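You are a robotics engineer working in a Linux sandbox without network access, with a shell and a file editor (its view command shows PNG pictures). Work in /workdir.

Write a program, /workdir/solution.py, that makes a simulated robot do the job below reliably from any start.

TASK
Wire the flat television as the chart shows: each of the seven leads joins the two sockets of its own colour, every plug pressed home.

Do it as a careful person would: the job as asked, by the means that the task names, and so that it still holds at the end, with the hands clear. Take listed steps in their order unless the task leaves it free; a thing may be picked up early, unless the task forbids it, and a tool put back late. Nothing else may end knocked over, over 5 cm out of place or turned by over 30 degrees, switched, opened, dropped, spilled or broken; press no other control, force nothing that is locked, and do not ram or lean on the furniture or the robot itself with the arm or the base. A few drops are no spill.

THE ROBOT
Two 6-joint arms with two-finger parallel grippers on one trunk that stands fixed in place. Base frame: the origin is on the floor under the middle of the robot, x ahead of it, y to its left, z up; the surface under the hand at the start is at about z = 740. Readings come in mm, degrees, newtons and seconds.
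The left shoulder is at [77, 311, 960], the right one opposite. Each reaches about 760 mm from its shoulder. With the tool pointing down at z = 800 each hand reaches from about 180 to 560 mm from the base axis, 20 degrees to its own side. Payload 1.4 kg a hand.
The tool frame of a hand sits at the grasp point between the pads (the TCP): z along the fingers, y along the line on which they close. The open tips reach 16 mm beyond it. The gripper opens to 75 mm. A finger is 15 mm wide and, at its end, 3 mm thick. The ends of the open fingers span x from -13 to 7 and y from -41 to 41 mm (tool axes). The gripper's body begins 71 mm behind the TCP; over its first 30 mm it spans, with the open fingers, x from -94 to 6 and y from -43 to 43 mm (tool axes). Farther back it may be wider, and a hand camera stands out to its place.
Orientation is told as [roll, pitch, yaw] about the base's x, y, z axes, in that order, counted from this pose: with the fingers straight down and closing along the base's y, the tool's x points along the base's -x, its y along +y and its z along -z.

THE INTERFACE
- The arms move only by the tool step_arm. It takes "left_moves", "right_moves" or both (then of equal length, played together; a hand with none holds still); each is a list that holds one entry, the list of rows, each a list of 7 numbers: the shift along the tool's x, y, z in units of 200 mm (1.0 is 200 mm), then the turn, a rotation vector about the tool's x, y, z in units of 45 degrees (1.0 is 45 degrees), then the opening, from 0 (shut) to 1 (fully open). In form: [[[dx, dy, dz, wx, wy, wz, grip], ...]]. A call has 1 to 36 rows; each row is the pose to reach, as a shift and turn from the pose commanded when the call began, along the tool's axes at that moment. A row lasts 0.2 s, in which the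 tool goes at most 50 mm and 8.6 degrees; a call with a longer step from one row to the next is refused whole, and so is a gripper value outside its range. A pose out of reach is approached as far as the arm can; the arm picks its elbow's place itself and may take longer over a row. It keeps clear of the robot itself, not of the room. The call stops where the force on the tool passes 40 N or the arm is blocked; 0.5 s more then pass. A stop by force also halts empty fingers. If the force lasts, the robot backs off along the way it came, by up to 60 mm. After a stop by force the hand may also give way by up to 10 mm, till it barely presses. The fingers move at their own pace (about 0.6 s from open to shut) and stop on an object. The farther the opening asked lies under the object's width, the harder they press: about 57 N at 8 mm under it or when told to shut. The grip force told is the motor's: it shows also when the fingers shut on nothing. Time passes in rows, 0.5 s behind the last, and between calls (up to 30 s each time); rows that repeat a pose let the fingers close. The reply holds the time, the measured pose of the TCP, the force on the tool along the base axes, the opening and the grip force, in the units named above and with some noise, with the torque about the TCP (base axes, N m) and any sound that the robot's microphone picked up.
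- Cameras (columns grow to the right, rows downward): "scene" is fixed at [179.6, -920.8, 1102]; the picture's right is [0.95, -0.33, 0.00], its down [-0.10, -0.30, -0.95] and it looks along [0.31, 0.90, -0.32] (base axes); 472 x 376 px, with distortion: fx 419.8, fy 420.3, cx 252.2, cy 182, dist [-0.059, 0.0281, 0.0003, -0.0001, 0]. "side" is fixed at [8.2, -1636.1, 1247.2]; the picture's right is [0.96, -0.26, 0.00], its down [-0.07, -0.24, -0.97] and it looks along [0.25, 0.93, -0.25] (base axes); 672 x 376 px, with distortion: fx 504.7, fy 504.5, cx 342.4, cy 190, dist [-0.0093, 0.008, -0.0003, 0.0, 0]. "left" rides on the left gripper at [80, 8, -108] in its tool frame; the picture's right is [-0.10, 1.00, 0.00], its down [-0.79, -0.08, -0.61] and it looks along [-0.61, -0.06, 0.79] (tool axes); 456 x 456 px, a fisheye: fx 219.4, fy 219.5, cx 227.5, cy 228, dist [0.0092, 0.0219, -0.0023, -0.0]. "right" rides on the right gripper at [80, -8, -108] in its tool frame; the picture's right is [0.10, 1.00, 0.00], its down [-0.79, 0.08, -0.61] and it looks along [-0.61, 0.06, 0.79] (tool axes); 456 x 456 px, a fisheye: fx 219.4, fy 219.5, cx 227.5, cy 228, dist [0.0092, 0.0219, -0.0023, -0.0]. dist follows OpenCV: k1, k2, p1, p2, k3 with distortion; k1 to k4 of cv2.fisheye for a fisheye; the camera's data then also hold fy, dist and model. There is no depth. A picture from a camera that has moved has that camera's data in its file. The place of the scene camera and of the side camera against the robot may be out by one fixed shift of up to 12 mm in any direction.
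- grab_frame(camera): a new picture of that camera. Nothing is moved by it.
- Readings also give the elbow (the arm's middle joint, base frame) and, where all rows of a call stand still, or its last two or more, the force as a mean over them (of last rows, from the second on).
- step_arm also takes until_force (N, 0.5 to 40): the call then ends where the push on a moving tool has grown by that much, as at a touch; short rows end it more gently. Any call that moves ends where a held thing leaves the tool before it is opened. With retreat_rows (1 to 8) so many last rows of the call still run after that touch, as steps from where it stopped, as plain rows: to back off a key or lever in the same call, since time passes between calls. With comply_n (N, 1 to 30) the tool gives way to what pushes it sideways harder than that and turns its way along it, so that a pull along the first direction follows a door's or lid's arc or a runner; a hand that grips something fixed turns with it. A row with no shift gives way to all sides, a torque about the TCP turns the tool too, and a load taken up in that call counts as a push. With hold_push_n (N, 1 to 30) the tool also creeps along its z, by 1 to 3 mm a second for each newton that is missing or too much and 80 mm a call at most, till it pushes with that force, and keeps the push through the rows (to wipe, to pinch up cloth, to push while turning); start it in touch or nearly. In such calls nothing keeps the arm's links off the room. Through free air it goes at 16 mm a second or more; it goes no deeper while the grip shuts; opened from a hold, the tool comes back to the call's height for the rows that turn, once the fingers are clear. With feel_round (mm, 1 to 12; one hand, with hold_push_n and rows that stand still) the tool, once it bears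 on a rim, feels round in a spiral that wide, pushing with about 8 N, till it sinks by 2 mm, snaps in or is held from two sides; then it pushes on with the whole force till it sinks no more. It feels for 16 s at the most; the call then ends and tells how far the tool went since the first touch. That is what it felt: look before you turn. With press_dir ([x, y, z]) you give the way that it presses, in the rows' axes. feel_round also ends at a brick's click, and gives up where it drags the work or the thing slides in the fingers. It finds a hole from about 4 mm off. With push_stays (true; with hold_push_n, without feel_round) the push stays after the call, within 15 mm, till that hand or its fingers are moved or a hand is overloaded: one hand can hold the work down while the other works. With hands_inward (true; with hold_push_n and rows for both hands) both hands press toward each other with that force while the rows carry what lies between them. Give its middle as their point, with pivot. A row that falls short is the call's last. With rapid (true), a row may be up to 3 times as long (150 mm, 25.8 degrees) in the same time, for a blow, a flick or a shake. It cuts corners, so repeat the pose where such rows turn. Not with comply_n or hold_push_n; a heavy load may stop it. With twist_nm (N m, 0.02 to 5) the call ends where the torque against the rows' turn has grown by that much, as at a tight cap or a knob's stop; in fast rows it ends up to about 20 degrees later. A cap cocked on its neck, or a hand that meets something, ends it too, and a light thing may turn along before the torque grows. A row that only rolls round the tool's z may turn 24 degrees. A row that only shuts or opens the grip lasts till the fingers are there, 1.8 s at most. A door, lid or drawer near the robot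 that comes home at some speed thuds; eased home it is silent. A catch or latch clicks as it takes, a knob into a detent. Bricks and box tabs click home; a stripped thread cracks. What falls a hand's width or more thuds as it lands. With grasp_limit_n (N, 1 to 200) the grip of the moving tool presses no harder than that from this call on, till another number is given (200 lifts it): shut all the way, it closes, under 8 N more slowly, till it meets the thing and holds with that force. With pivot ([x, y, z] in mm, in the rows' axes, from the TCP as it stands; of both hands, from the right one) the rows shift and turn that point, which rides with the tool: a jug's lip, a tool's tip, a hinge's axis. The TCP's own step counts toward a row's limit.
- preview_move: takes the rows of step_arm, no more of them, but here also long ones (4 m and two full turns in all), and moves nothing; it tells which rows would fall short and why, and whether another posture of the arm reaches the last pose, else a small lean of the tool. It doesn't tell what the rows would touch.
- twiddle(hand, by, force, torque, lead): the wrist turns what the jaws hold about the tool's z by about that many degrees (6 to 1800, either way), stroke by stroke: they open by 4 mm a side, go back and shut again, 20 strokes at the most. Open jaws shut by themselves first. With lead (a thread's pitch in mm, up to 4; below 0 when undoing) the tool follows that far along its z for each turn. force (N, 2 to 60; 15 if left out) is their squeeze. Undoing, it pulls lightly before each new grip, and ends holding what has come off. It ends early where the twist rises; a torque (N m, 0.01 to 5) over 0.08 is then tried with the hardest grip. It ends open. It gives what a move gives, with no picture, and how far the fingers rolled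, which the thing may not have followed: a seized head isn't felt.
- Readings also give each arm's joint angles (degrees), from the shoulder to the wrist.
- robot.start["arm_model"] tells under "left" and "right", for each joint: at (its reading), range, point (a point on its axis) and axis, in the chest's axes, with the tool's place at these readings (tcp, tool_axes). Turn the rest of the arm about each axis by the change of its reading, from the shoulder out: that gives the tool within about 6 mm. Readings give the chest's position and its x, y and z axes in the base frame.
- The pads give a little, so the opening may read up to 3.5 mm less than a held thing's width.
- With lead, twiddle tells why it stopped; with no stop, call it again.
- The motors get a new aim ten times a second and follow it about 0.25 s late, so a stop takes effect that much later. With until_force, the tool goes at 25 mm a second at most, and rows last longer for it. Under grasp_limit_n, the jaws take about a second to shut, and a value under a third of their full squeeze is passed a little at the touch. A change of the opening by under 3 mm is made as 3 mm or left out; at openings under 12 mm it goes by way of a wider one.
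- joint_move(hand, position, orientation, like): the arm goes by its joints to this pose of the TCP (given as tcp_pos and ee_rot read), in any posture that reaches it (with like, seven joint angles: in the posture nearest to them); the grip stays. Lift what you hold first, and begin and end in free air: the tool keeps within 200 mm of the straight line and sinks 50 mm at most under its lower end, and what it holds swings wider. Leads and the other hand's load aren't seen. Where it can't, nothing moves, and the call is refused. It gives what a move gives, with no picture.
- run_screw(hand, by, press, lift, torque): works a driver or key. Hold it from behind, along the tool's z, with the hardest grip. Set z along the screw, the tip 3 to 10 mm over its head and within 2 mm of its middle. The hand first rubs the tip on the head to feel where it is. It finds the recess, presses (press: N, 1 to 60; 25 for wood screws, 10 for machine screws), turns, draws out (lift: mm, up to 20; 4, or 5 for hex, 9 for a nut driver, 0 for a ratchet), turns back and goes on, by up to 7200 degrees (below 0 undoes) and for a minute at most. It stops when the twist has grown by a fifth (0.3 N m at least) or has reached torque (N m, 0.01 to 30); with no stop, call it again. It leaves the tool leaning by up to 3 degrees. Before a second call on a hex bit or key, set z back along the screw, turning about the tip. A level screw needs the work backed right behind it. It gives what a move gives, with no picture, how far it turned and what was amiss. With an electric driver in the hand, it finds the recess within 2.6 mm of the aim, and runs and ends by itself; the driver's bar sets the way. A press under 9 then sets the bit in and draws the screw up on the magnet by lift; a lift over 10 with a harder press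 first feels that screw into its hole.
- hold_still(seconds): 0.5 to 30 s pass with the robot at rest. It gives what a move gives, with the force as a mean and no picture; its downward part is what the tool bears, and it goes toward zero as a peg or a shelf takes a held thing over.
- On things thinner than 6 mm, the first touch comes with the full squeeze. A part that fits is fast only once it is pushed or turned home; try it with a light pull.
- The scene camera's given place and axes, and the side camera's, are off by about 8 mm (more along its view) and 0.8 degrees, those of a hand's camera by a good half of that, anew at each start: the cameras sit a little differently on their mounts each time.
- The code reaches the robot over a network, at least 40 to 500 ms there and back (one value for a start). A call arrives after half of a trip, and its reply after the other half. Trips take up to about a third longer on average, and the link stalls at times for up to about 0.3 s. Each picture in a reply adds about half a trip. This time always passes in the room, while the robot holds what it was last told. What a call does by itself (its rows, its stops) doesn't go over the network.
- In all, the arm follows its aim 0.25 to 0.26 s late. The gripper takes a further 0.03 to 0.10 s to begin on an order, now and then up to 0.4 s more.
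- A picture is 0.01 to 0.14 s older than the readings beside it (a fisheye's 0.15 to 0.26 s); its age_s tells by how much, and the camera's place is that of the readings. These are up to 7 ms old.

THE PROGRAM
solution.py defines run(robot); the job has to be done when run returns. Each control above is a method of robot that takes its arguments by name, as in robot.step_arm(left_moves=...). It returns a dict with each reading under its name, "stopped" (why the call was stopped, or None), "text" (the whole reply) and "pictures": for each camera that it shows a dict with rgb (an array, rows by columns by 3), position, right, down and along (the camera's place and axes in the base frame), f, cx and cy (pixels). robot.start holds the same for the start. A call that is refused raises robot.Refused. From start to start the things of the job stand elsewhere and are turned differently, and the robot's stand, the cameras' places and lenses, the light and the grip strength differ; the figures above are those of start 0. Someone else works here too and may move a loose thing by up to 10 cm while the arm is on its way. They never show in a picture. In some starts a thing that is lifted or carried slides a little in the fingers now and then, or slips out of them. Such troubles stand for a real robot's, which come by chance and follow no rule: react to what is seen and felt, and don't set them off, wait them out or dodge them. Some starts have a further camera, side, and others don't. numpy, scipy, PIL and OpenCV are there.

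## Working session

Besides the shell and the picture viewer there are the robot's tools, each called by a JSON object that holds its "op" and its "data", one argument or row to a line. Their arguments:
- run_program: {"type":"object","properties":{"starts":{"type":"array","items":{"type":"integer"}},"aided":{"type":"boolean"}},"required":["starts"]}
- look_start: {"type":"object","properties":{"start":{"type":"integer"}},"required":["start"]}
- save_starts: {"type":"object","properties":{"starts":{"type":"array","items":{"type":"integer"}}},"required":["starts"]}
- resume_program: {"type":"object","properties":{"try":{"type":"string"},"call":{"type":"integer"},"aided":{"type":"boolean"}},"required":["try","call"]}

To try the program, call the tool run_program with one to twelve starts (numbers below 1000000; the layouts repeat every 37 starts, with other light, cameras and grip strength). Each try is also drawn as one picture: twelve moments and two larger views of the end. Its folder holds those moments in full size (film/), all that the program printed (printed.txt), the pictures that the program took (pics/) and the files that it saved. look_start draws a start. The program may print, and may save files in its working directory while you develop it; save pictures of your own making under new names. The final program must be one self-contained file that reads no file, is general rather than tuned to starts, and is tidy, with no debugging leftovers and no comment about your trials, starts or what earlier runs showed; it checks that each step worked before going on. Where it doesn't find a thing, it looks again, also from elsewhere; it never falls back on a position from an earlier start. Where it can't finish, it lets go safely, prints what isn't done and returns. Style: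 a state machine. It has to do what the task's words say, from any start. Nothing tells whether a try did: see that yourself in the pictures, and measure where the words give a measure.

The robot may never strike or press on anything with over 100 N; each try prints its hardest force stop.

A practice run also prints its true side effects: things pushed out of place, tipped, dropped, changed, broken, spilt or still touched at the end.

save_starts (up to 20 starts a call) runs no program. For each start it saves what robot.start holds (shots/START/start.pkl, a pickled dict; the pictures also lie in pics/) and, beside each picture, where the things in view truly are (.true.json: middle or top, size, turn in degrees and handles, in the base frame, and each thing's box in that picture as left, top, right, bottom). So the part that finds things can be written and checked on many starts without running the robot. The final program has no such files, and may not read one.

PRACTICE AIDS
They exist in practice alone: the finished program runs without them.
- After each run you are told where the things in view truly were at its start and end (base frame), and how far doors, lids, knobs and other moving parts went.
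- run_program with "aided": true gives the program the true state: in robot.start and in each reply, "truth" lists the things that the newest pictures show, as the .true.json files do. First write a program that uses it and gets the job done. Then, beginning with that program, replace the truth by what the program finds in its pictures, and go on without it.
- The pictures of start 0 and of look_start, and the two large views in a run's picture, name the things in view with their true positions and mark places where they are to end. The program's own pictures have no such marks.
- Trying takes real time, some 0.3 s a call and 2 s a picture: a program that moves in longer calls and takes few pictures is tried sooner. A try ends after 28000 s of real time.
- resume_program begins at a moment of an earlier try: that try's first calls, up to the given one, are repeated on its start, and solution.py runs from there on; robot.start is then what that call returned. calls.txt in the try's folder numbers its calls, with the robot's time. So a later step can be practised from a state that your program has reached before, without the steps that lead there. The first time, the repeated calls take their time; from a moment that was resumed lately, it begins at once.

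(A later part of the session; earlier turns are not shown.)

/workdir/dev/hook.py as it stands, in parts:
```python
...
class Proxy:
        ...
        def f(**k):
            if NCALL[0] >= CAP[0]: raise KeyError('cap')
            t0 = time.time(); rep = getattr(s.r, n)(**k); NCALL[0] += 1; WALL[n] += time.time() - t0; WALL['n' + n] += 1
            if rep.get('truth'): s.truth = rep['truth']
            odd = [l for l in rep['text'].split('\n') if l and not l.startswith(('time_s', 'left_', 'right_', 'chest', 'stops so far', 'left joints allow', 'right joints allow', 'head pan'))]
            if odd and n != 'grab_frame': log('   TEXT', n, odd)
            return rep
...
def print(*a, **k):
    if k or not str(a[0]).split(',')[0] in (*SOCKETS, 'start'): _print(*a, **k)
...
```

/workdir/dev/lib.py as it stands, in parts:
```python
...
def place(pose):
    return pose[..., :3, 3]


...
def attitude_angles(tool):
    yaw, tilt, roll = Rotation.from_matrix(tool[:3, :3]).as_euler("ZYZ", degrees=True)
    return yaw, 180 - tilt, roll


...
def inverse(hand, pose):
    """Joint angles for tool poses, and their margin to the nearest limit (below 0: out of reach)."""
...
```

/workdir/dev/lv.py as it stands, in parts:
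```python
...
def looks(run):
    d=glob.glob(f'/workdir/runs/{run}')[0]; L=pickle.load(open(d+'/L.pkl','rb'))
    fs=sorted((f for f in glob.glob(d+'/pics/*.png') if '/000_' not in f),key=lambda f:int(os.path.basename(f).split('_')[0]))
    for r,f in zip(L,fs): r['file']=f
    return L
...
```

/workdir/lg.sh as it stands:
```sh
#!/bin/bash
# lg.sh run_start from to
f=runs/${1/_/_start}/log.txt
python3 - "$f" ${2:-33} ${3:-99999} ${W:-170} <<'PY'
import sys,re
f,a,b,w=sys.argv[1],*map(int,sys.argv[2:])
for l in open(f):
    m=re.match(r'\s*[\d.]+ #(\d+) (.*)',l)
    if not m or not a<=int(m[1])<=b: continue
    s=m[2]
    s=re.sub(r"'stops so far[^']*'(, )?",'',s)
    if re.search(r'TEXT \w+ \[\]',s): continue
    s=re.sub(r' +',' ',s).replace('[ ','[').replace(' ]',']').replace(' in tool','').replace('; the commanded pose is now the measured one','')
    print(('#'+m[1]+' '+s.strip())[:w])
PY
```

{"op": "run_program", "data": {
  "starts": [0,2,4,6,8,10,14,17],
  "aided": true
}}

```text
start 0: the program ran to its end; ended at 797 s after 340 calls; force stops 0; side effects: flat orange lead is still touched; picture: runs/026_start0/film.png
truly, at the start (base frame, mm): brown lead middle [603.0, -294.0, 744.0]; brown plug middle [500.0, -335.0, 748.0], turned -69.0 degrees; brown plug middle [706.0, -254.0, 748.0], turned -69.0 degrees; orange lead middle [415.0, 338.0, 744.0]; orange plug middle [306.0, 286.0, 748.0], turned -64.0 degrees; orange plug middle [524.0, 391.0, 748.0], turned -64.0 degrees; red lead middle [591.0, -430.0, 744.0]; red plug middle [470.0, -473.0, 748.0], turned -71.0 degrees; red plug middle [712.0, -388.0, 748.0], turned -71.0 degrees; blue lead middle [479.0, 258.0, 744.0]; blue plug middle [357.0, 267.0, 748.0], turned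 -94.0 degrees; blue plug middle [600.0, 248.0, 748.0], turned -94.0 degrees; yellow lead middle [538.0, 290.0, 744.0]; yellow plug middle [410.0, 295.0, 748.0], turned -92.0 degrees; yellow plug middle [666.0, 287.0, 748.0], turned -92.0 degrees; white lead middle [489.0, -271.0, 744.0]
truly, at the end (base frame, mm): brown lead middle [603.0, -294.0, 744.0]; brown plug middle [500.0, -335.0, 748.0], turned -69.0 degrees; brown plug middle [706.0, -254.0, 748.0], turned -69.0 degrees; orange lead middle [351.0, -2.0, 1008.0]; orange plug middle [353.0, 7.0, 927.0], turned 158.0 degrees; orange plug middle [390.0, -50.0, 1002.0], turned -60.0 degrees; red lead middle [591.0, -430.0, 744.0]; red plug middle [470.0, -473.0, 748.0], turned -71.0 degrees; red plug middle [712.0, -388.0, 748.0], turned -71.0 degrees; blue lead middle [479.0, 258.0, 744.0]; blue plug middle [357.0, 267.0, 748.0], turned -94.0 degrees; blue plug middle [600.0, 248.0, 748.0], turned -94.0 degrees; yellow lead middle [538.0, 290.0, 744.0]; yellow plug middle [410.0, 295.0, 748.0], turned -92.0 degrees; yellow plug middle [666.0, 287.0, 748.0], turned -92.0 degrees; white lead middle [489.0, -271.0, 744.0]
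KeyError('cap')
seated 0 cpu 165

start 2: the program ran to its end; ended at 834 s after 340 calls; force stops 1, the hardest at 42 N; side effects: flat yellow a is still touched; flat yellow b is still touched; flat yellow lead is still touched; picture: runs/026_start2/film.png
truly, at the start (base frame, mm): brown lead middle [291.0, -249.0, 744.0]; brown plug middle [195.0, -192.0, 748.0], turned -123.0 degrees; brown plug middle [387.0, -302.0, 748.0], turned -120.0 degrees; orange lead middle [419.0, 484.0, 744.0]; orange plug middle [304.0, 448.0, 748.0], turned -72.0 degrees; orange plug middle [534.0, 521.0, 748.0], turned -73.0 degrees; red lead middle [423.0, -359.0, 744.0]; red plug middle [299.0, -326.0, 748.0], turned -105.0 degrees; red plug middle [546.0, -392.0, 748.0], turned -105.0 degrees; blue lead middle [393.0, 283.0, 744.0]; blue plug middle [271.0, 285.0, 748.0], turned -91.0 degrees; blue plug middle [514.0, 280.0, 748.0], turned -91.0 degrees; yellow lead middle [327.0, 366.0, 744.0]; yellow plug middle [200.0, 376.0, 748.0], turned -94.0 degrees; yellow plug middle [455.0, 357.0, 748.0], turned -94.0 degrees; white lead middle [367.0, -230.0, 744.0]
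truly, at the end (base frame, mm): brown lead middle [291.0, -249.0, 744.0]; brown plug middle [195.0, -192.0, 748.0], turned -123.0 degrees; brown plug middle [387.0, -302.0, 748.0], turned -120.0 degrees; orange lead middle [419.0, 484.0, 744.0]; orange plug middle [304.0, 448.0, 748.0], turned -72.0 degrees; orange plug middle [534.0, 521.0, 748.0], turned -73.0 degrees; red lead middle [423.0, -359.0, 744.0]; red plug middle [299.0, -326.0, 748.0], turned -105.0 degrees; red plug middle [546.0, -392.0, 748.0], turned -105.0 degrees; blue lead middle [393.0, 283.0, 744.0]; blue plug middle [271.0, 285.0, 748.0], turned -91.0 degrees; blue plug middle [514.0, 280.0, 748.0], turned -91.0 degrees; yellow lead middle [450.0, -174.0, 900.0]; yellow plug middle [453.0, -154.0, 789.0], turned -178.0 degrees; yellow plug middle [454.0, -229.0, 907.0], turned 166.0 degrees; white lead middle [464.0, -93.0, 786.0]
KeyError('cap')
seated 3 cpu 126

start 4: the program ran to its end; ended at 739 s after 340 calls; force stops 1, the hardest at 42 N; side effects: flat red a is still touched; flat red b is still touched; flat red lead is still touched; picture: runs/026_start4/film.png
truly, at the start (base frame, mm): brown lead middle [494.0, -366.0, 744.0]; brown plug middle [384.0, -377.0, 748.0], turned -84.0 degrees; brown plug middle [604.0, -354.0, 748.0], turned -84.0 degrees; orange lead middle [408.0, 375.0, 744.0]; orange plug middle [297.0, 327.0, 748.0], turned -66.0 degrees; orange plug middle [518.0, 424.0, 748.0], turned -66.0 degrees; red lead middle [600.0, -383.0, 744.0]; red plug middle [472.0, -375.0, 748.0], turned -93.0 degrees; red plug middle [728.0, -390.0, 748.0], turned -93.0 degrees; blue lead middle [506.0, 258.0, 744.0]; blue plug middle [384.0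, 263.0, 748.0], turned -93.0 degrees; blue plug middle [627.0, 252.0, 748.0], turned -93.0 degrees; yellow lead middle [508.0, 301.0, 744.0]; yellow plug middle [380.0, 311.0, 748.0], turned -100.0 degrees; yellow plug middle [637.0, 297.0, 748.0], turned -95.0 degrees; white lead middle [417.0, -255.0, 744.0]
truly, at the end (base frame, mm): brown lead middle [494.0, -366.0, 744.0]; brown plug middle [384.0, -377.0, 748.0], turned -84.0 degrees; brown plug middle [604.0, -354.0, 748.0], turned -84.0 degrees; orange lead middle [384.0, 318.0, 754.0]; orange plug middle [303.0, 281.0, 748.0], turned 172.0 degrees; orange plug middle [476.0, 275.0, 746.0], turned 69.0 degrees; red lead middle [440.0, -7.0, 895.0]; red plug middle [445.0, -51.0, 793.0], turned -4.0 degrees; red plug middle [446.0, 58.0, 899.0], turned 18.0 degrees; blue lead middle [506.0, 257.0, 744.0]; blue plug middle [384.0, 263.0, 748.0], turned -93.0 degrees; blue plug middle [627.0, 252.0, 748.0], turned -93.0 degrees; yellow lead middle [508.0, 301.0, 744.0]; yellow plug middle [380.0, 311.0, 748.0], turned -100.0 degrees; yellow plug middle [637.0, 297.0, 748.0], turned -95.0 degrees; white lead middle [417.0, -255.0, 744.0]
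KeyError('cap')
seated 0 cpu 135

start 6: the program ran to its end; ended at 883 s after 340 calls; force stops 0; side effects: flat orange lead is still touched; picture: runs/026_start6/film.png
truly, at the start (base frame, mm): brown lead middle [479.0, -205.0, 745.0]; brown plug middle [389.0, -269.0, 748.0], turned -52.0 degrees; brown plug middle [572.0, -145.0, 748.0], turned -60.0 degrees; orange lead middle [313.0, 423.0, 745.0]; orange plug middle [201.0, 378.0, 748.0], turned -68.0 degrees; orange plug middle [425.0, 468.0, 748.0], turned -68.0 degrees; red lead middle [418.0, -351.0, 744.0]; red plug middle [300.0, -302.0, 748.0], turned -112.0 degrees; red plug middle [536.0, -399.0, 748.0], turned -112.0 degrees; blue lead middle [352.0, 309.0, 744.0]; blue plug middle [231.0, 300.0, 748.0], turned -86.0 degrees; blue plug middle [474.0, 318.0, 748.0], turned -86.0 degrees; yellow lead middle [424.0, 355.0, 744.0]; yellow plug middle [298.0, 335.0, 748.0], turned -81.0 degrees; yellow plug middle [551.0, 376.0, 748.0], turned -81.0 degrees; white lead middle [345.0, -244.0, 743.0]
truly, at the end (base frame, mm): brown lead middle [479.0, -205.0, 745.0]; brown plug middle [389.0, -269.0, 748.0], turned -52.0 degrees; brown plug middle [572.0, -145.0, 748.0], turned -60.0 degrees; orange lead middle [325.0, -9.0, 1002.0]; orange plug middle [360.0, 40.0, 1006.0], turned -175.0 degrees; orange plug middle [311.0, -29.0, 897.0], turned 101.0 degrees; red lead middle [418.0, -351.0, 744.0]; red plug middle [300.0, -302.0, 748.0], turned -112.0 degrees; red plug middle [536.0, -399.0, 748.0], turned -112.0 degrees; blue lead middle [216.0, 299.0, 746.0]; blue plug middle [112.0, 280.0, 707.0], turned -73.0 degrees; blue plug middle [335.0, 319.0, 748.0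], turned -82.0 degrees; yellow lead middle [425.0, 365.0, 744.0]; yellow plug middle [298.0, 352.0, 748.0], turned -82.0 degrees; yellow plug middle [553.0, 371.0, 748.0], turned -89.0 degrees; white lead middle [345.0, -244.0, 743.0]
KeyError('cap')
seated 0 cpu 131

start 8: the program ran to its end; ended at 705 s after 340 calls; force stops 1, the hardest at 40 N; side effects: flat blue lead is still touched; picture: runs/026_start8/film.png
truly, at the start (base frame, mm): brown lead middle [375.0, -212.0, 744.0]; brown plug middle [281.0, -154.0, 748.0], turned -122.0 degrees; brown plug middle [469.0, -271.0, 748.0], turned -122.0 degrees; orange lead middle [510.0, 512.0, 744.0]; orange plug middle [391.0, 533.0, 748.0], turned -100.0 degrees; orange plug middle [629.0, 491.0, 748.0], turned -100.0 degrees; red lead middle [464.0, -290.0, 744.0]; red plug middle [339.0, -317.0, 748.0], turned -78.0 degrees; red plug middle [589.0, -264.0, 748.0], turned -78.0 degrees; blue lead middle [397.0, 357.0, 744.0]; blue plug middle [275.0, 352.0, 748.0], turned -89.0 degrees; blue plug middle [518.0, 356.0, 748.0], turned -94.0 degrees; yellow lead middle [463.0, 356.0, 744.0]; yellow plug middle [342.0, 315.0, 748.0], turned -73.0 degrees; yellow plug middle [583.0, 402.0, 748.0], turned -68.0 degrees; white lead middle [533.0, -209.0, 744.0]
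truly, at the end (base frame, mm): brown lead middle [375.0, -212.0, 744.0]; brown plug middle [281.0, -154.0, 748.0], turned -122.0 degrees; brown plug middle [469.0, -271.0, 748.0], turned -122.0 degrees; orange lead middle [510.0, 512.0, 744.0]; orange plug middle [391.0, 533.0, 748.0], turned -100.0 degrees; orange plug middle [629.0, 491.0, 748.0], turned -100.0 degrees; red lead middle [464.0, -290.0, 744.0]; red plug middle [339.0, -317.0, 748.0], turned -78.0 degrees; red plug middle [589.0, -264.0, 748.0], turned -78.0 degrees; blue lead middle [358.0, 25.0, 1005.0]; blue plug middle [312.0, 10.0, 1000.0], turned 52.0 degrees; blue plug middle [369.0, 36.0, 918.0], turned 129.0 degrees; yellow lead middle [463.0, 357.0, 744.0]; yellow plug middle [342.0, 315.0, 748.0], turned -73.0 degrees; yellow plug middle [583.0, 402.0, 748.0], turned -70.0 degrees; white lead middle [533.0, -209.0, 744.0]
KeyError('cap')
seated 0 cpu 91

start 10: the program ran to its end; ended at 730 s after 340 calls; force stops 0; side effects: flat brown b is still touched; flat brown lead is still touched; picture: runs/026_start10/film.png
truly, at the start (base frame, mm): brown lead middle [403.0, -258.0, 744.0]; brown plug middle [296.0, -233.0, 748.0], turned -98.0 degrees; brown plug middle [509.0, -287.0, 748.0], turned -103.0 degrees; orange lead middle [599.0, 423.0, 744.0]; orange plug middle [480.0, 440.0, 748.0], turned -98.0 degrees; orange plug middle [719.0, 406.0, 748.0], turned -98.0 degrees; red lead middle [503.0, -306.0, 744.0]; red plug middle [377.0, -330.0, 748.0], turned -79.0 degrees; red plug middle [629.0, -283.0, 748.0], turned -79.0 degrees; blue lead middle [536.0, 284.0, 744.0]; blue plug middle [414.0, 292.0, 748.0], turned -94.0 degrees; blue plug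 middle [657.0, 276.0, 748.0], turned -94.0 degrees; yellow lead middle [408.0, 319.0, 744.0]; yellow plug middle [281.0, 304.0, 748.0], turned -83.0 degrees; yellow plug middle [535.0, 335.0, 748.0], turned -83.0 degrees; white lead middle [424.0, -255.0, 745.0]
truly, at the end (base frame, mm): brown lead middle [506.0, 17.0, 936.0]; brown plug middle [502.0, 15.0, 857.0], turned 154.0 degrees; brown plug middle [461.0, 13.0, 915.0], turned -70.0 degrees; orange lead middle [275.0, -260.0, 732.0]; orange plug middle [379.0, -246.0, 749.0], turned 97.0 degrees; orange plug middle [236.0, -264.0, 645.0], turned 90.0 degrees; red lead middle [503.0, -306.0, 744.0]; red plug middle [377.0, -330.0, 748.0], turned -79.0 degrees; red plug middle [629.0, -283.0, 748.0], turned -79.0 degrees; blue lead middle [536.0, 284.0, 744.0]; blue plug middle [414.0, 292.0, 748.0], turned -94.0 degrees; blue plug middle [657.0, 276.0, 748.0], turned -94.0 degrees; yellow lead middle [408.0, 319.0, 744.0]; yellow plug middle [281.0, 304.0, 748.0], turned -83.0 degrees; yellow plug middle [535.0, 335.0, 748.0], turned -83.0 degrees; white lead middle [414.0, -256.0, 744.0]
KeyError('cap')
seated 1 cpu 154

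start 14: the program ran to its end; ended at 745 s after 340 calls; force stops 0; side effects: flat yellow a is still touched; flat yellow b is still touched; flat yellow lead is still touched; flat yellow a does not stay where it was left; picture: runs/026_start14/film.png
truly, at the start (base frame, mm): brown lead middle [376.0, -233.0, 744.0]; brown plug middle [266.0, -243.0, 748.0], turned -84.0 degrees; brown plug middle [486.0, -221.0, 748.0], turned -84.0 degrees; orange lead middle [525.0, 432.0, 745.0]; orange plug middle [405.0, 438.0, 748.0], turned -95.0 degrees; orange plug middle [645.0, 438.0, 748.0], turned -82.0 degrees; red lead middle [531.0, -348.0, 744.0]; red plug middle [405.0, -327.0, 748.0], turned -100.0 degrees; red plug middle [657.0, -370.0, 748.0], turned -100.0 degrees; blue lead middle [407.0, 345.0, 744.0]; blue plug middle [285.0, 349.0, 748.0], turned -92.0 degrees; blue plug middle [528.0, 340.0, 748.0], turned -92.0 degrees; yellow lead middle [498.0, 416.0, 744.0]; yellow plug middle [396.0, 358.0, 748.0], turned -84.0 degrees; yellow plug middle [541.0, 525.0, 748.0], turned -6.0 degrees; white lead middle [543.0, -142.0, 744.0]
truly, at the end (base frame, mm): brown lead middle [376.0, -233.0, 744.0]; brown plug middle [266.0, -243.0, 748.0], turned -84.0 degrees; brown plug middle [486.0, -221.0, 748.0], turned -84.0 degrees; orange lead middle [532.0, 495.0, 744.0]; orange plug middle [430.0, 456.0, 748.0], turned -48.0 degrees; red lead middle [531.0, -348.0, 744.0]; red plug middle [405.0, -327.0, 748.0], turned -100.0 degrees; red plug middle [657.0, -370.0, 748.0], turned -100.0 degrees; blue lead middle [407.0, 345.0, 744.0]; blue plug middle [285.0, 349.0, 748.0], turned -92.0 degrees; blue plug middle [528.0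, 340.0, 748.0], turned -92.0 degrees; yellow lead middle [399.0, -116.0, 904.0]; yellow plug middle [412.0, -71.0, 801.0], turned 179.0 degrees; yellow plug middle [418.0, -175.0, 908.0], turned 164.0 degrees; white lead middle [328.0, 97.0, 791.0]; white plug middle [347.0, 36.0, 786.0], turned 2.0 degrees
KeyError('cap')
seated 3 cpu 161

start 17: the program ran to its end; ended at 773 s after 340 calls; force stops 0; side effects: flat red a is still touched; flat red lead is still touched; picture: runs/026_start17/film.png
truly, at the start (base frame, mm): brown lead middle [413.0, -343.0, 744.0]; brown plug middle [306.0, -314.0, 748.0], turned -106.0 degrees; brown plug middle [520.0, -370.0, 748.0], turned -102.0 degrees; orange lead middle [425.0, 330.0, 744.0]; orange plug middle [305.0, 344.0, 748.0], turned -97.0 degrees; orange plug middle [544.0, 315.0, 748.0], turned -97.0 degrees; red lead middle [519.0, -385.0, 744.0]; red plug middle [396.0, -350.0, 748.0], turned -109.0 degrees; red plug middle [644.0, -411.0, 748.0], turned -101.0 degrees; blue lead middle [525.0, 237.0, 744.0]; blue plug middle [404.0, 246.0, 748.0], turned -98.0 degrees; blue plug middle [647.0, 239.0, 748.0], turned -88.0 degrees; yellow lead middle [543.0, 250.0, 745.0]; yellow plug middle [424.0, 295.0, 748.0], turned -107.0 degrees; yellow plug middle [658.0, 193.0, 748.0], turned -120.0 degrees; white lead middle [512.0, -309.0, 744.0]
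truly, at the end (base frame, mm): brown lead middle [413.0, -343.0, 744.0]; brown plug middle [306.0, -314.0, 748.0], turned -106.0 degrees; brown plug middle [520.0, -370.0, 748.0], turned -102.0 degrees; orange lead middle [330.0, -274.0, 769.0]; orange plug middle [230.0, -286.0, 731.0], turned 157.0 degrees; orange plug middle [427.0, -262.0, 749.0], turned -153.0 degrees; red lead middle [358.0, 48.0, 994.0]; red plug middle [344.0, 64.0, 881.0], turned 158.0 degrees; red plug middle [387.0, 8.0, 997.0], turned -86.0 degrees; blue lead middle [525.0, 237.0, 744.0]; blue plug middle [404.0, 246.0, 748.0], turned -98.0 degrees; blue plug middle [647.0, 239.0, 748.0], turned -88.0 degrees; yellow lead middle [543.0, 250.0, 745.0]; yellow plug middle [424.0, 295.0, 748.0], turned -107.0 degrees; yellow plug middle [658.0, 193.0, 748.0], turned -120.0 degrees; white lead middle [511.0, -309.0, 744.0]
KeyError('cap')
seated 0 cpu 131
```

```bash
cd /workdir; python sm.py 026; W=130 ./lg.sh 026_17 43 110 | grep -v "opt 6\|fused" | head -70
```

```text
0: [None] SV#0 [orange] F#32 HO#43 TH#58 S#82+P TS#101!gives TS#154!meet TS#182!meet TS#234!meet LAY#262 U#264(pop) HO#276!noplug HO#280!gives HO#300 TH#315!gives TH#338
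2: [None] SV#0 [green] F#32 TH#42 TH#57 S#75+P S#90--+P [white] F#115 TH#125 TH#138!noplug TH#148!noplug TH#152 S#168!shift S#177-!shift HO#196 S#214+P TS#225 S#257!BLOCK(pop) S#260!FORCE LAY#262(thud) [None] I#264 [white] U#267!noout [yellow] F#280 TH#291 TH#310 S#328-
4: [None] SV#0 [orange] F#32 HO#43!close HO#58 TH#73!close TH#98 S#117+P TS#134!meet TS#174 S#225!BLOCK(thud) S#228!FORCE LAY#230 U#232(pop) HO#244!noplug HO#257!noplug HO#261!noplug HO#268!noplug LAY#272 [red] F#276!pinch F#288 TH#299 TH#314 S#330
6: [None] SV#0 [green] F#32 TH#43 TH#56!noplug TH#66 S#84--+P S#113------!noin S#160------!noin LAY#205(thud) U#207(pop) TH#220!noplug TH#227!noplug TH#238!noplug TH#249!noplug LAY#260 F#264 TH#274!gives TH#292!noplug HO#299!noplug HO#303!close LAY#323 [orange] F#327 TH#338
8: [None] SV#0 [blue] F#32 TH#43 TH#61!FORCE TH#64 S#85+P S#137!noin S#208!noin LAY#279 U#281(pop)(thud) TH#294!noplug HO#298!noplug HO#302!noplug HO#308!noplug LAY#312 F#316 HO#327!noplug HO#331!noplug HO#335
10: [None] SV#0 [orange] F#32 HO#43 TH#56!close TH#75!close TH#91!close TH#107!close LAY#123 F#127 TH#149 HO#187 S#205-+P TS#262!meet TS#294(pop) S#337!BLOCK S#340
14: [None] SV#0 [green] F#32 TH#43 TH#61 S#86+P S#101+P [white] F#117!far F#127!far F#139!far F#149!far F#155!far F#167!far F#179 TH#202 TH#219 S#253+P S#268(pop)!shift S#280!shift LAY#284 [None] I#286 [yellow] F#292 TH#303 TH#318 S#334
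17: [None] SV#0 [orange] F#32 HO#42!close HO#59 TH#74!gives TH#97!gives TH#115!gives TH#135!gives LAY#155 F#159 TH#172!noplug TH#176!gives TH#206!gives TH#226!gives LAY#247 [red] F#251 TH#261!gives TH#279!gives TH#297!gives TH#330
{'F': 26, 'F!far': 6, 'F!pinch': 1, 'HO': 23, 'HO!close': 3, 'HO!gives': 1, 'HO!noplug': 11, 'I': 2, 'LAY': 13, 'S': 28, 'S!BLOCK': 3, 'S!FORCE': 2, 'S!noin': 4, 'S!shift': 4, 'SV': 8, 'TH': 52, 'TH!FORCE': 1, 'TH!close': 5, 'TH!gives': 12, 'TH!noplug': 10, 'TS': 9, 'TS!gives': 1, 'TS!meet': 5, 'U': 5, 'U!noout': 1, 'enterFalse': 19, 'enterTrue': 11, 'pressTrue': 11}
#45 plug r 0.76 [47.1 10.9 90.4] 92 87 d [-0. -9.1 -20. -1.4 0.4 -1.3] err [-14.5 12.2 0.4]
#45 gripcost 0.00 jostle 0.00 [98. 89. -0.]
#47 plug r 0.69 [55.3 -43.3 62.] 90 38 d [-0.4 4.6 -3.5 0.7 -0.8 -2.9] err [-12.4 7.8 4.1]
#49 plug r 0.91 [65.2 -1.4 48.3] 87 90 d [2.9 1. 3.2 2.2 1. 3.7] err [-11.2 8.4 1.9]
#51 plug r 0.90 [59.1 1.4 38.3] 91 90 d [-2.3 -3.2 0.1 -0.5 -0.2 0.1] err [-14. 11.2 1.7]
#53 plug r 0.86 [59. 1.2 20.1] 92 90 d [-0.3 1. 0.2 -1.7 0. 0.1] err [-14.1 10.1 1.6]
#55 plug r 0.91 [55.8 1.6 8.3] 92 90 d [-1. 0.7 0. -1.9 -0.1 -0.3] err [-14. 9.2 2.5]
#56 grip right 0 gap 6.3 z [369.4 50.6 963.2]
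#57 grip right 44.0 gap 44.2 z [369.3 50.9 962.1]
#58 SETBACK the grip did not close well
#58 RECOVER orange right {'left': (49, -90)}
#59 HAND_OVER orange right ('left', ('orange', 1), 0, False) {'left': (49, -90)}
#59 offer 0.01 [345. 38. 1076.] [-73. 41. -28.]
#62 plug r 0.77 [27. 2.8 90.3] 88 29 d [2.7 -7.7 -22.1 -0.9 2.4 -31.3] err [-13.1 14.3 3.4]
#64 plug r 0.83 [46.2 -10. 67.9] 89 -7 d [-1.6 5.8 -2.7 -0.5 -0.1 2.1] err [-9.8 11.1 6.2]
#66 plug r 0.71 [62.5 -2.6 47.2] 92 51 d [-3.7 0.3 3.3 0.2 -1.1 19.5] err [-11.4 7.7 1.9]
#68 plug r 0.80 [55.5 3.6 37.1] 89 25 d [-0.1 -3.6 -0.5 -0.2 1.1 -24.5] err [-13.8 10.4 2.3]
#70 plug r 0.78 [53.4 -0.5 21.4] 89 40 d [-0. -0.4 -0.9 1. 0.8 10.] err [-14.2 10.6 3.2]
#72 plug r 0.74 [57.6 0.1 7.9] 89 39 d [-0.5 0.7 0.5 1.4 1.2 -0.8] err [-14.9 9.8 2.8]
#73 grip right 0 gap 1.7 z [326.3 40.4 968.6]
#74 plug r 0.85 [57.2 0.3 8.5] 91 35 d [-0.1 -2.5 1.2 4.1 -4.9 -55.3] err [-14.1 10. 2.9]
#74 TAKE_HANGING orange left ('left', ('orange', 1), 0, False) {'left': (49, -90), 'right': (58, 90)}
#74 offer 0.17 [331. -76. 1044.] [93. 40. -23.]
#74 slack left [309. -24. 963.] [-76. 66. 5.]
#76 TEXT step_arm ["left hand out of reach, approached as far as the arm can: row 1 (row 1: the arm can't take that pose from this
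#76 grip left 44.0 gap 43.6 z [321.5 -35.9 988.]
#80 plug l 0.83 [34. -13.5 82.1] 36 16 d [26. -24. -27.5 13.8 32.9 -70.7] err [-8.2 -6.2 -3.5]
#80 gripcost 0.11 jostle 0.00 [-66. 85. -3.]
#82 plug l 0.70 [47.5 -32.5 71.4] 37 -27 d [21.7 -10.8 8.3 -23.5 4.3 41.4] err [-10.2 -1.2 -3.9]
#84 plug l 0.86 [-25.5 32.1 84.3] 56 -5 d [-15.3 -6.5 -2.5 -4.6 7.1 -40.9] err [-7.9 -4.5 3.7]
#84 gripcost 0.00 jostle 0.00 [-71. 78. -17.]
#86 plug l 0.85 [-26. -4.2 49.3] 50 1 d [-1.1 1.2 0.8 -0.2 0.7 0.2] err [-9.5 -3.5 2.9]
#88 plug l 0.80 [-14.6 -0.6 30.6] 49 1 d [-1. -0.1 -0.9 0. 1.4 0.4] err [-9.8 -2.3 2.2]
#90 plug l 0.87 [-18.1 2. 31.5] 47 2 d [11.5 -1.5 3.8 -0.5 3.8 1.1] err [-9.5 -1.8 2.3]
#92 plug l 0.86 [-18. -1.1 27.1] 53 9 d [-4. 1.7 -4. -0.5 0.8 6.1] err [-9.6 -2.1 2.5]
#94 plug l 0.87 [-22.5 -3.9 29.2] 55 26 d [12.1 2.9 -1.5 -1.4 -1.5 17.1] err [-10.2 -1.9 2.9]
#96 plug l 0.91 [-16.8 -2.2 26.6] 56 18 d [-4. -0.2 0.9 0.1 -0.3 -7.7] err [-10.2 -1.1 2.1]
#96 SETBACK the plug gives way to the fingers
#96 RECOVER orange left {'right': (58, 90)}
#97 TAKE_HANGING orange left ('left', ('orange', 1), 0, False) {'right': (58, 90)}
#97 offer 0.21 [352. -50. 1045.] [94. 47. -35.]
#100 plug l 0.80 [-95.1 -31.9 106.1] 50 55 d [20.4 -60.7 -44.8 -8.6 29.7 -28.8] err [1.3 -3. 1.]
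#102 plug l 0.91 [-4. -4.6 68.1] 52 -2 d [-1.5 9.7 2.2 3.3 -1.4 -2.8] err [-7.2 -5.8 1.9]
#104 plug l 0.88 [-12. 1.4 47.8] 54 -3 d [-1.1 0.9 -0.7 0.3 -3.5 -3.5] err [-8.5 -4.9 2.2]
#106 plug l 0.91 [-12.6 1.3 30.5] 52 5 d [-2.3 -0.2 -1.2 -0. -1.3 4.2] err [-9.4 -2.6 2.3]
#108 plug l 0.87 [-18.4 0.1 28.2] 53 15 d [8.9 0.4 2.2 -1.5 -2.3 9.9] err [-10. -1.8 1.6]
#110 plug l 0.91 [-12. 1. 25.6] 54 4 d [-6.2 0.1 0.9 1.4 1. -10.6] err [-9.7 -1.3 2.8]
```

```bash
cd /workdir; R=228 S=340 RAW=1 N=4 python dev/lv.py 026_17:62,80,84,100,108,264,272 026_6:59,223,230,241 026_2:141
```

```text
(no output)
```

View /workdir/v/a.png

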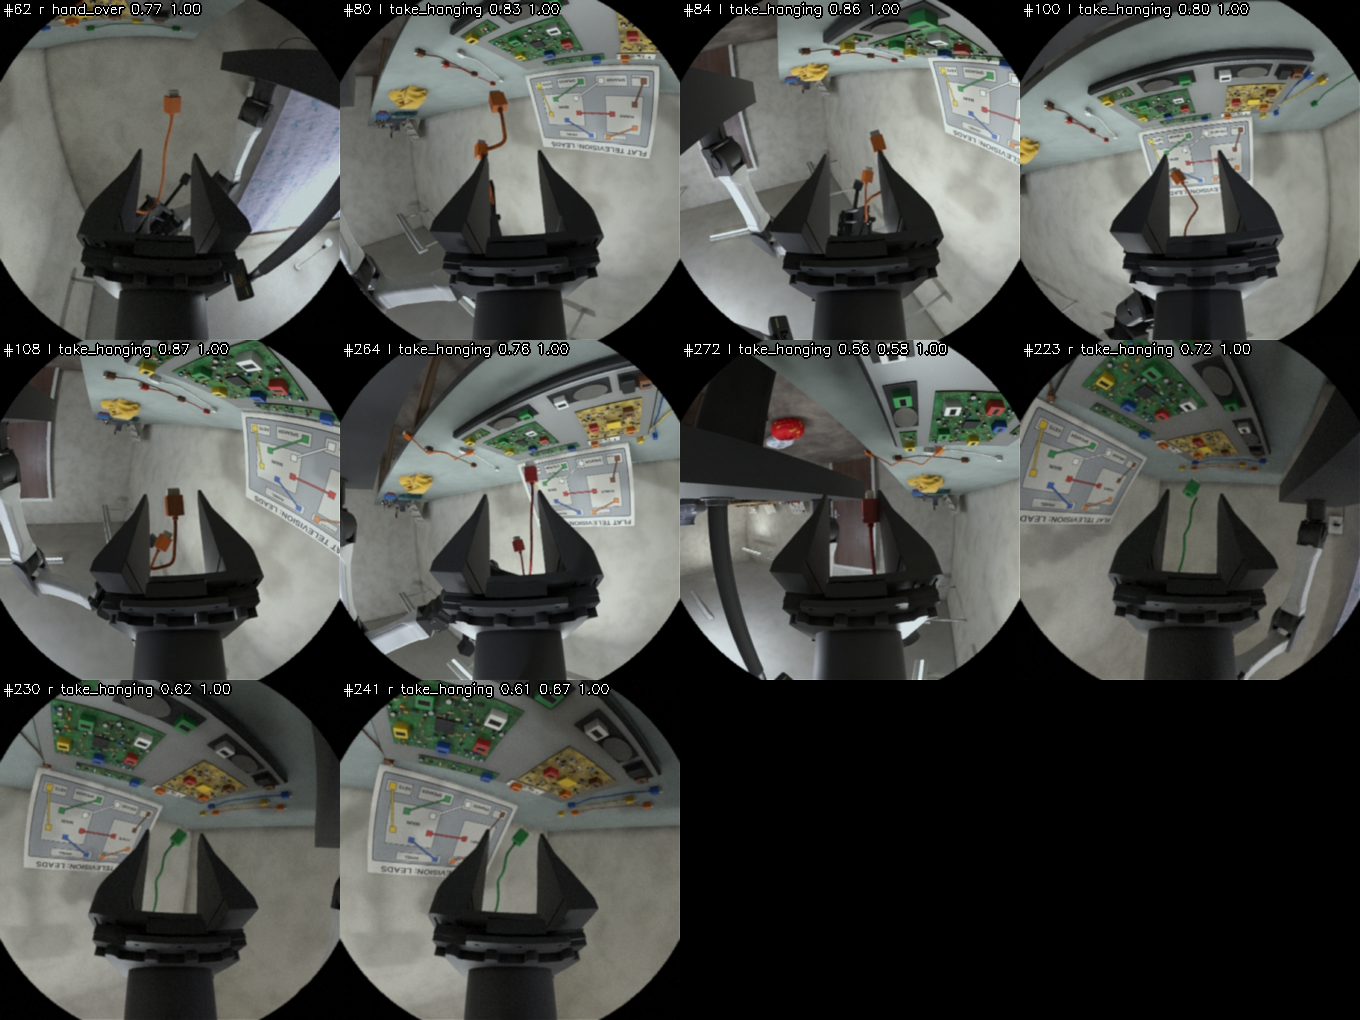

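```bash
cd /workdir; f() { W=${4:-150} ./lg.sh $1 $2 $3 | grep -v "opt 6\|fused\|gripcost"; echo; }; f 026_17 261 279; f 026_2 254 260 230; f 026_4 222 228 230;  f 026_14 265 272 200; f 026_14 117 127
```

```text
#261 TAKE_HANGING red left ('left', ('red', 1), -90, False) {'right': (49, -78)}
#261 offer 0.29 [332. -29. 1070.] [67. 59. 132.]
#264 plug l 0.76 [-17.3 24.2 96.1] 56 -10 d [1.3 20.9 0.7 3.9 5.3 -40.] err [-8.2 1. -0.9]
#266 plug l 0.78 [-12.8 9.1 58.9] 48 87 d [2.9 -4.7 1.2 2.3 -5.7 -8.4] err [-13.8 0.9 0.4]
#268 plug l 0.75 [-9.3 8.2 38.7] 53 -83 d [-0.4 -3. 1.1 -1.4 -0. 6.9] err [-15.4 -1.9 0.4]
#270 plug l 0.71 [-8.9 11.6 21.6] 50 -88 d [0.2 -0.5 -0. 1.3 1.4 -2.6] err [-14.9 -2.4 0.4]
#272 plug l 0.56 [-10.7 14.5 8.3] 53 -89 d [0.5 -0.3 0.4 -1.1 -0.5 -0.6] err [-15.3 -2.4 0.]
#272 plug l 0.58 [-10.9 14.5 8.1] 50 -89 d [0.5 -0.3 0.1 1.6 -0.6 -0.4] err [-15.4 -2.5 0.4]
#274 plug l 0.62 [-10.7 14.9 9.3] 52 -90 d [0.8 -1.1 0.2 -0.6 0. -1.] err [-15.5 -2. 0.2]
#274 plug l 0.63 [-10.9 15. 9.6] 52 -89 d [0.7 -1.4 0.2 -0.4 -0.1 -0.6] err [-15.6 -2.4 0.2]
#276 plug l 0.62 [-10.1 15.2 7.] 52 90 d [-0.3 1.2 0.1 -0.6 -1.1 -1.] err [-14.8 -2.4 0.1]
#278 plug l 0.68 [-10.8 14.8 9.7] 53 -89 d [0.6 -0.6 0.2 -1.1 2. 1.2] err [-15.7 -2.6 -0.1]
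#278 SETBACK the plug gives way to the fingers
#278 RECOVER red left {'right': (49, -78)}
#279 TAKE_HANGING red left ('left', ('red', 1), -90, False) {'right': (49, -78)}
#279 offer 0.26 [388. -10. 1069.] [68. 48. 132.]

#254 plug l 0.60 [1.5 -0.2 12.7] 48 89 d [-0.2 0.4 -1.6 0.1 -0.3 -0.7] err
#256 grip right 13 gap 3.3 z [459.9 -61.9 884.4]
#257 SEAT white left ('left', ('white', 0), -90, False) {'left': (0, 48)}
#258 TEXT step_arm ['stopped in row 10 (right hand): the arm was blocked (hand on the other arm)']
#258 ARMS dist [34. 28. 51. 75. 100. 125. 150. 176. 201. 223. 243. 263. 283. 302. 321. 330. 332. 335. 338. 342. 342.]
#258 SETBACK a move was stopped (stopped in row 10 (right hand): the arm was blocked (hand on the other arm))
#258 RECOVER white left {'left': (0, 48)}
#259 grip right 26 gap 6.9 z [409.2 -94.5 914.2]
#260 TEXT step_arm ['heard: pop']
#260 SEAT white left ('left', ('white', 0), -90, False) {'left': (0, 48)}

#222 plug l 0.89 [-0.5 -0.3 14.] 52 -88 d [-0.3 1.9 -0.2 -0.2 -1.2 1.8] err [-1.8 0.2 0.2]
#224 grip right 13 gap 7.0 z [521.1 -29.8 891.7]
#225 SEAT orange left ('left', ('orange', 0), -90, False) {'left': (0, 52)}
#226 TEXT step_arm ['stopped in row 10 (right hand): the arm was blocked (hand on the other arm)']
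#226 ARMS dist [43. 52. 82. 113. 144. 174. 203. 231. 258. 284. 310. 336. 362. 388. 413. 438. 461. 483. 504. 508. 508.]
#226 SETBACK a move was stopped (stopped in row 10 (right hand): the arm was blocked (hand on the other arm))
#226 RECOVER orange left {'left': (0, 52)}
#227 TEXT step_arm ['heard: thud']
#227 grip right 26 gap 14.2 z [491.4 -77.8 963.9]
#228 SEAT orange left ('left', ('orange', 0), -90, False) {'left': (0, 52)}

#265 push [-0. -0. -1.] F [1.3 -0.5 3.1]
#265 PRESS True
#265 RELEASE white right ('right', ('white', 1), 90, False) {'left': (0, 52), 'right': (0, 53)}
#266 grip right 26 gap 26.1 z [354.4 36.1 797.3]
#268 SEAT white left ('left', ('white', 0), -90, False) {'left': (0, 52)}
#269 TEXT step_arm ['heard: pop']
#271 plug l 0.74 [1.3 0.2 17.1] 52 -89 d [0.2 0. 0.3 0. -1.7 0.6] err
#271 tip [-9.9 4. 42.7] h 37.8 rot [-13.9 14.4 2.2]

#117 FETCH white None ('right', ('white', 1), 90, False) {}
#119 lead white 0.62 [694.5 481.4 744.] [836.4 671.9 744.]
#121 lead white 0.61 [739.4 559.3 744.] [609.4 365.2 744.]
#123 lead white 0.47 [419.2 -147.9 744.] [654. -125.4 744.]
#125 lead white 0.36 [425.1 -150.8 744.] [648.5 -109.6 744.]
#127 SETBACK the lead lies out of reach
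#127 RECOVER white None {}
#127 FETCH white None ('right', ('white', 1), 90, False) {}
#127 opt 3 0.43 [14.8 42.7 329.8] 0.0
```

```bash
cd /workdir; f() { W=${4:-150} ./lg.sh $1 $2 $3 | grep -v "opt 6\|fused\|gripcost"; echo; }; f 026_2 138 156 120; f 026_6 56 65 120; f 026_6 220 226 120; f 026_10 62 74 120; f 026_6 113 128 130; cd dev; cat > t10.py <<'E'
from lv import *
run,a,b=sys.argv[1],int(sys.argv[2]),int(sys.argv[3])
for r in looks(run.replace('_','_start')):
    if a<=r['n']<=b:
        P=[f[4] for f in r['fits'] if f[0]=='plug']
        print(r['n'],r['h'][0],place(r['tool']).round(),np.round(attitude_angles(r['tool'])),'q',inverse(r['h'],r['tool'])[0].round(),place(P[-1]).round() if P else '')
E
python t10.py 026_17 264 278;  python t10.py 026_17 100 110
```

```text
#138 plug l 0.76 [4.3 -0.1 10.3] 50 89 d [-0.1 -2.9 0.1 -0.2 -0.4 -1.] err
#138 TAKE_HANGING white right ('right', ('white', 1), 90, False) {'right': (56, -90), 'left': (0, 50)}
#138 offer 0.41 [339. 70. 1080.] [-47. 26. 66.]
#138 slack right [312. 26. 960.] [77. 68. -4.]
#140 grip right 44.0 gap 44.4 z [315.6 25.9 958.1]
#144 plug r 0.69 [-19.3 -13.7 75.4] 83 -36 d [-4.1 -18.7 -26.8 -24. 20.1 -4.8] err
#144 offer 0.58 [349. -6. 1107.] [-96. 47. -170.]
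#147 plug r 0.21 [-23.4 5.3 67.4] 53 -71 d [2.1 5. -30.9 0.2 12. 48.3] err
#147 plug r 0.20 [-23.3 5.4 67.] 52 -72 d [2.3 4.6 -31. -0.8 11.8 48.2] err
#147 SETBACK the plug is not where it should be
#147 RECOVER white right {'left': (0, 50)}
#148 TAKE_HANGING white right ('right', ('white', 1), 90, False) {'left': (0, 50)}
#148 offer 0.61 [395. 68. 1072.] [-59. 29. 68.]
#151 plug r 0.30 [-33. 43.4 92.7] 60 -82 d [-52.1 1.7 -22.8 -11.4 -7.2 -22.6] err
#151 plug r 0.30 [-33. 43.6 93.3] 66 -83 d [-52.6 1.4 -22.5 -16.6 -4.3 -23.1] err
#151 SETBACK the plug is not where it should be
#151 RECOVER white right {'left': (0, 50)}
#152 TAKE_HANGING white right ('right', ('white', 0), 90, False) {'left': (0, 50)}
#152 offer 0.42 [365. 69. 1080.] [-47. 27. 67.]
#155 plug r 0.67 [-30.2 -31.6 72.2] 83 -35 d [10.3 -33.7 -27.5 -24.4 22.4 -1.] err
#155 offer 0.56 [360. -16. 1095.] [-90. 43. -122.]

#56 plug r 0.69 [0.9 0.8 18.] 53 90 d [0.8 3.1 0.8 0.2 0. -0.1] err
#56 TAKE_HANGING green left ('left', ('green', 0), -90, False) {'left': (55, 90), 'right': (0, 53)}
#56 offer 0.45 [390. -34. 1098.] [44. 30. -73.]
#56 slack left [356. 11. 962.] [-78. 62. -1.]
#58 grip left 44.0 gap 43.9 z [358.6 11.9 959.2]
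#62 plug l 0.73 [-26.2 -3.6 92.7] 47 -14 d [23. -7.7 -15.4 16.7 2.2 -44.2] err
#62 offer 0.51 [485. -55. 1069.] [12. 34. -102.]
#65 plug l 0.04 [-31.9 26.3 47.1] 48 -75 d [-26.7 6.4 -52. 1.4 -8.2 14.8] err
#65 plug l 0.17 [-76.6 35.2 122.8] 25 -10 d [-35.8 -80.5 -38.4 33.3 10.9 -102.1] err
#65 SETBACK the plug is not where it should be
#65 RECOVER green left {'right': (0, 53)}

#220 plug l 0.83 [-1.2 -0.8 20.8] 54 -88 d [-0.8 6.9 1.3 2.3 0.3 1.8] err
#220 TAKE_HANGING green right ('right', ('green', 0), 90, False) {'left': (0, 54)}
#220 offer 0.46 [354. 24. 1086.] [-43. 28. 78.]
#223 plug r 0.72 [-41.4 2.5 100.9] 22 22 d [-25.1 -29.6 -20.5 -17.5 -30.7 47.5] err
#223 offer 0.19 [354. 12. 1112.] [-63. 42. -92.]
#226 plug r 0.15 [-58.2 -35.9 87.5] 55 -55 d [-40.1 39.6 -39.1 7.2 10.9 34.3] err
#226 plug r 0.03 [-59.7 -39. 78.] 56 -52 d [-43.3 33.2 -46.2 9.7 12.9 36.6] err
#226 SETBACK the plug is not where it should be
#226 RECOVER green right {'left': (0, 54)}

#62 plug l 0.83 [-25.1 -9.2 97.8] 39 90 d [11.7 -31.6 -15.4 13.2 -0.8 0.3] err [13.1 -8. -2.3]
#64 plug l 0.89 [-4. -7.3 54.3] 55 10 d [0.6 10.4 -5.2 -0.9 -3.9 0.1] err [3.6 -2.8 -0.6]
#66 plug l 0.89 [1.5 0.2 40.7] 55 9 d [-0.6 -0. 0.9 -1.2 -3.1 -1.5] err [4.1 -2.4 -1.5]
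#68 plug l 0.86 [-0.3 1. 26.] 53 10 d [1. -0.4 -0.6 -0.2 -1. -0.1] err [3.6 -3.5 -1.8]
#70 plug l 0.88 [1.3 0.6 14.2] 51 13 d [0.9 -0.3 -0.6 0.1 1.2 2.9] err [3.1 -4.5 -1.2]
#71 grip left 0 gap 15.1 z [327.4 5.1 909.5]
#72 plug l 0.85 [-0.2 -0.1 10.5] 53 0 d [2. -0.1 -3.5 1.2 0.7 -0.1] err [3.7 -2.5 -0.9]
#73 grip left 44.0 gap 44.3 z [327.5 5.7 908.1]
#74 SETBACK the grip did not close well
#74 RECOVER orange left {'right': (56, 90)}

#113 SEAT green left ('left', ('green', 0), -90, False) {'left': (0, 53)}
#116 plug l 0.74 [0.7 -0.6 17.] 53 -89 d [-0.6 -0. 0.2 0. -0.4 0.7] err
#116 tip [-3.7 1.6 46.6] h 45.0 rot [-12.2 13. 2.2]
#118 plug l 0.64 [0.8 -0.7 17.1] 53 88 d [-0.7 -0. 0.1 -0. -0.2 -1.6] err
#118 tip [-5.4 -7.2 8.3] h 5.8 rot [-11.6 14.7 3.9]
#120 plug l 0.61 [0.8 -0.7 17.1] 53 89 d [-0.7 -0. 0. 0. -0.4 -1.1] err
#120 tip [-5.9 -3.4 8.4] h 5.8 rot [-12.7 13.9 0.8]
#122 push [1.8 -5.1 -13.] F [4.8 -2.9 1.8]
#123 tv 0.1 [263.5 -77.7 780.1 -0.2 -0.9 23.9]
#123 plug l 0.71 [0.6 -0.7 16.9] 53 90 d [-0.7 0. -0.2 0. 0. -0.] err
#123 tip [2.9 12.3 -7.7] h -7.1 rot [2.3 0.7 0.3]
#123 ENTER [-5. -2.6 0.5] (14.0, 12.0) False
#126 plug l 0.75 [0.7 -0.5 17.1] 53 -90 d [-0.5 0. 0.2 0. 0.3 0.2] err
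#126 tip [-4.9 -2.9 9.7] h 7.2 rot [-12.1 16.4 1.1]
#128 push [1.8 -5.1 -13.] F [5.8 -3.6 0.1]

264 l [235.  49. 942.] [-39.  51.  -2.] q [ 62. -24. 144.  12. 108.  18.] [317.  16. 894.]
266 l [328.  65. 921.] [-119.   52.  -10.] q [ 24.  23.  98.  65.  38. -87.] [312.  13. 893.]
268 l [316.  47. 907.] [-110.   54.   -3.] q [ 27.  15. 112.  43.  37. -75.] [312.  10. 892.]
270 l [309.  35. 898.] [-113.   54.   -3.] q [ 29.  17. 112.  42.  37. -76.] [311.  10. 892.]
272 l [302.  27. 889.] [-114.   54.   -4.] q [ 31.  18. 113.  39.  37. -73.] [311.  10. 892.]
274 l [301.  27. 889.] [-114.   54.   -4.] q [ 31.  18. 113.  40.  37. -74.] [310.   9. 892.]
276 l [300.  26. 888.] [-114.   54.   -4.] q [ 32.  18. 113.  39.  37. -73.] [310.  10. 892.]
278 l [301.  28. 889.] [-114.   54.   -4.] q [ 31.  18. 113.  40.  37. -74.] [309.   9. 891.]
100 l [238.  11. 930.] [-7. 50.  2.] q [ 74.   0. 123.  32. 134.  55.] [375. -41. 933.]
102 l [350.  22. 943.] [-75.  78. -17.] q [ 26.   5. 144. -41.  43.   3.] [365. -44. 933.]
104 l [343.   1. 932.] [-70.  79. -15.] q [ 32.   7. 148. -51.  53.   6.] [364. -43. 933.]
106 l [346. -13. 928.] [-67.  78. -17.] q [ 35.  10. 147. -52.  59.   9.] [363. -41. 933.]
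108 l [349. -22. 924.] [-67.  78. -17.] q [ 36.  12. 145. -53.  60.  10.] [366. -49. 936.]
110 l [349. -22. 925.] [-66.  81. -16.] q [ 36.  14. 147. -61.  60.  11.] [364. -44. 932.]
```

```bash
cd /workdir; grep -h "TEXT" runs/026_start*/log.txt | grep -v "heard" | sed 's/.*TEXT//' | sed 's/[0-9.]\+/N/g' | sort | uniq -c | sort -rn | cut -c1-420 | head -12; grep "#76 .*TEXT" runs/026_start17/log.txt | cut -c1-600; R=70 S=340 N=4 python dev/lv.py 026_6:120,123,126,129 026_8:146,149,152,155
```

```text
     11  step_arm ['stopped in row N (left hand): the arm was blocked; the commanded pose is now the measured one']
      3  step_arm ['stopped in row N (right hand): the arm was blocked (hand on the other arm); the commanded pose is now the measured one']
      2  step_arm ['stopped in row N (left hand): the force on the tool passed its limit at N N (the readings are from after the stop) (hand on the other arm); the commanded pose is now the measured one']
      2  step_arm ['right hand out of reach, approached as far as the arm can: row N (row N: joint N at its end (N is at the shoulder); short by N mm and N degrees)']
      2  step_arm ["left hand out of reach, approached as far as the arm can: row N (row N: the arm can't take that pose from this posture; short by N mm and N degrees)"]
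      1  step_arm ['stopped in row N (left hand): the force on the tool passed its limit at N N (the readings are from after the stop); the commanded pose is now the measured one']
      1  step_arm ['left hand out of reach, approached as far as the arm can: row N (row N: the arm is stretched; short by N mm and N degrees)']
      1  step_arm ['left hand out of reach, approached as far as the arm can: row N (row N: joint N at its end (N is at the shoulder); short by N mm and N degrees)']
 194.5 #76    TEXT step_arm ["left hand out of reach, approached as far as the arm can: row 1 (row 1: the arm can't take that pose from this posture; short by 0.0 mm and 3.0 degrees)"]
```

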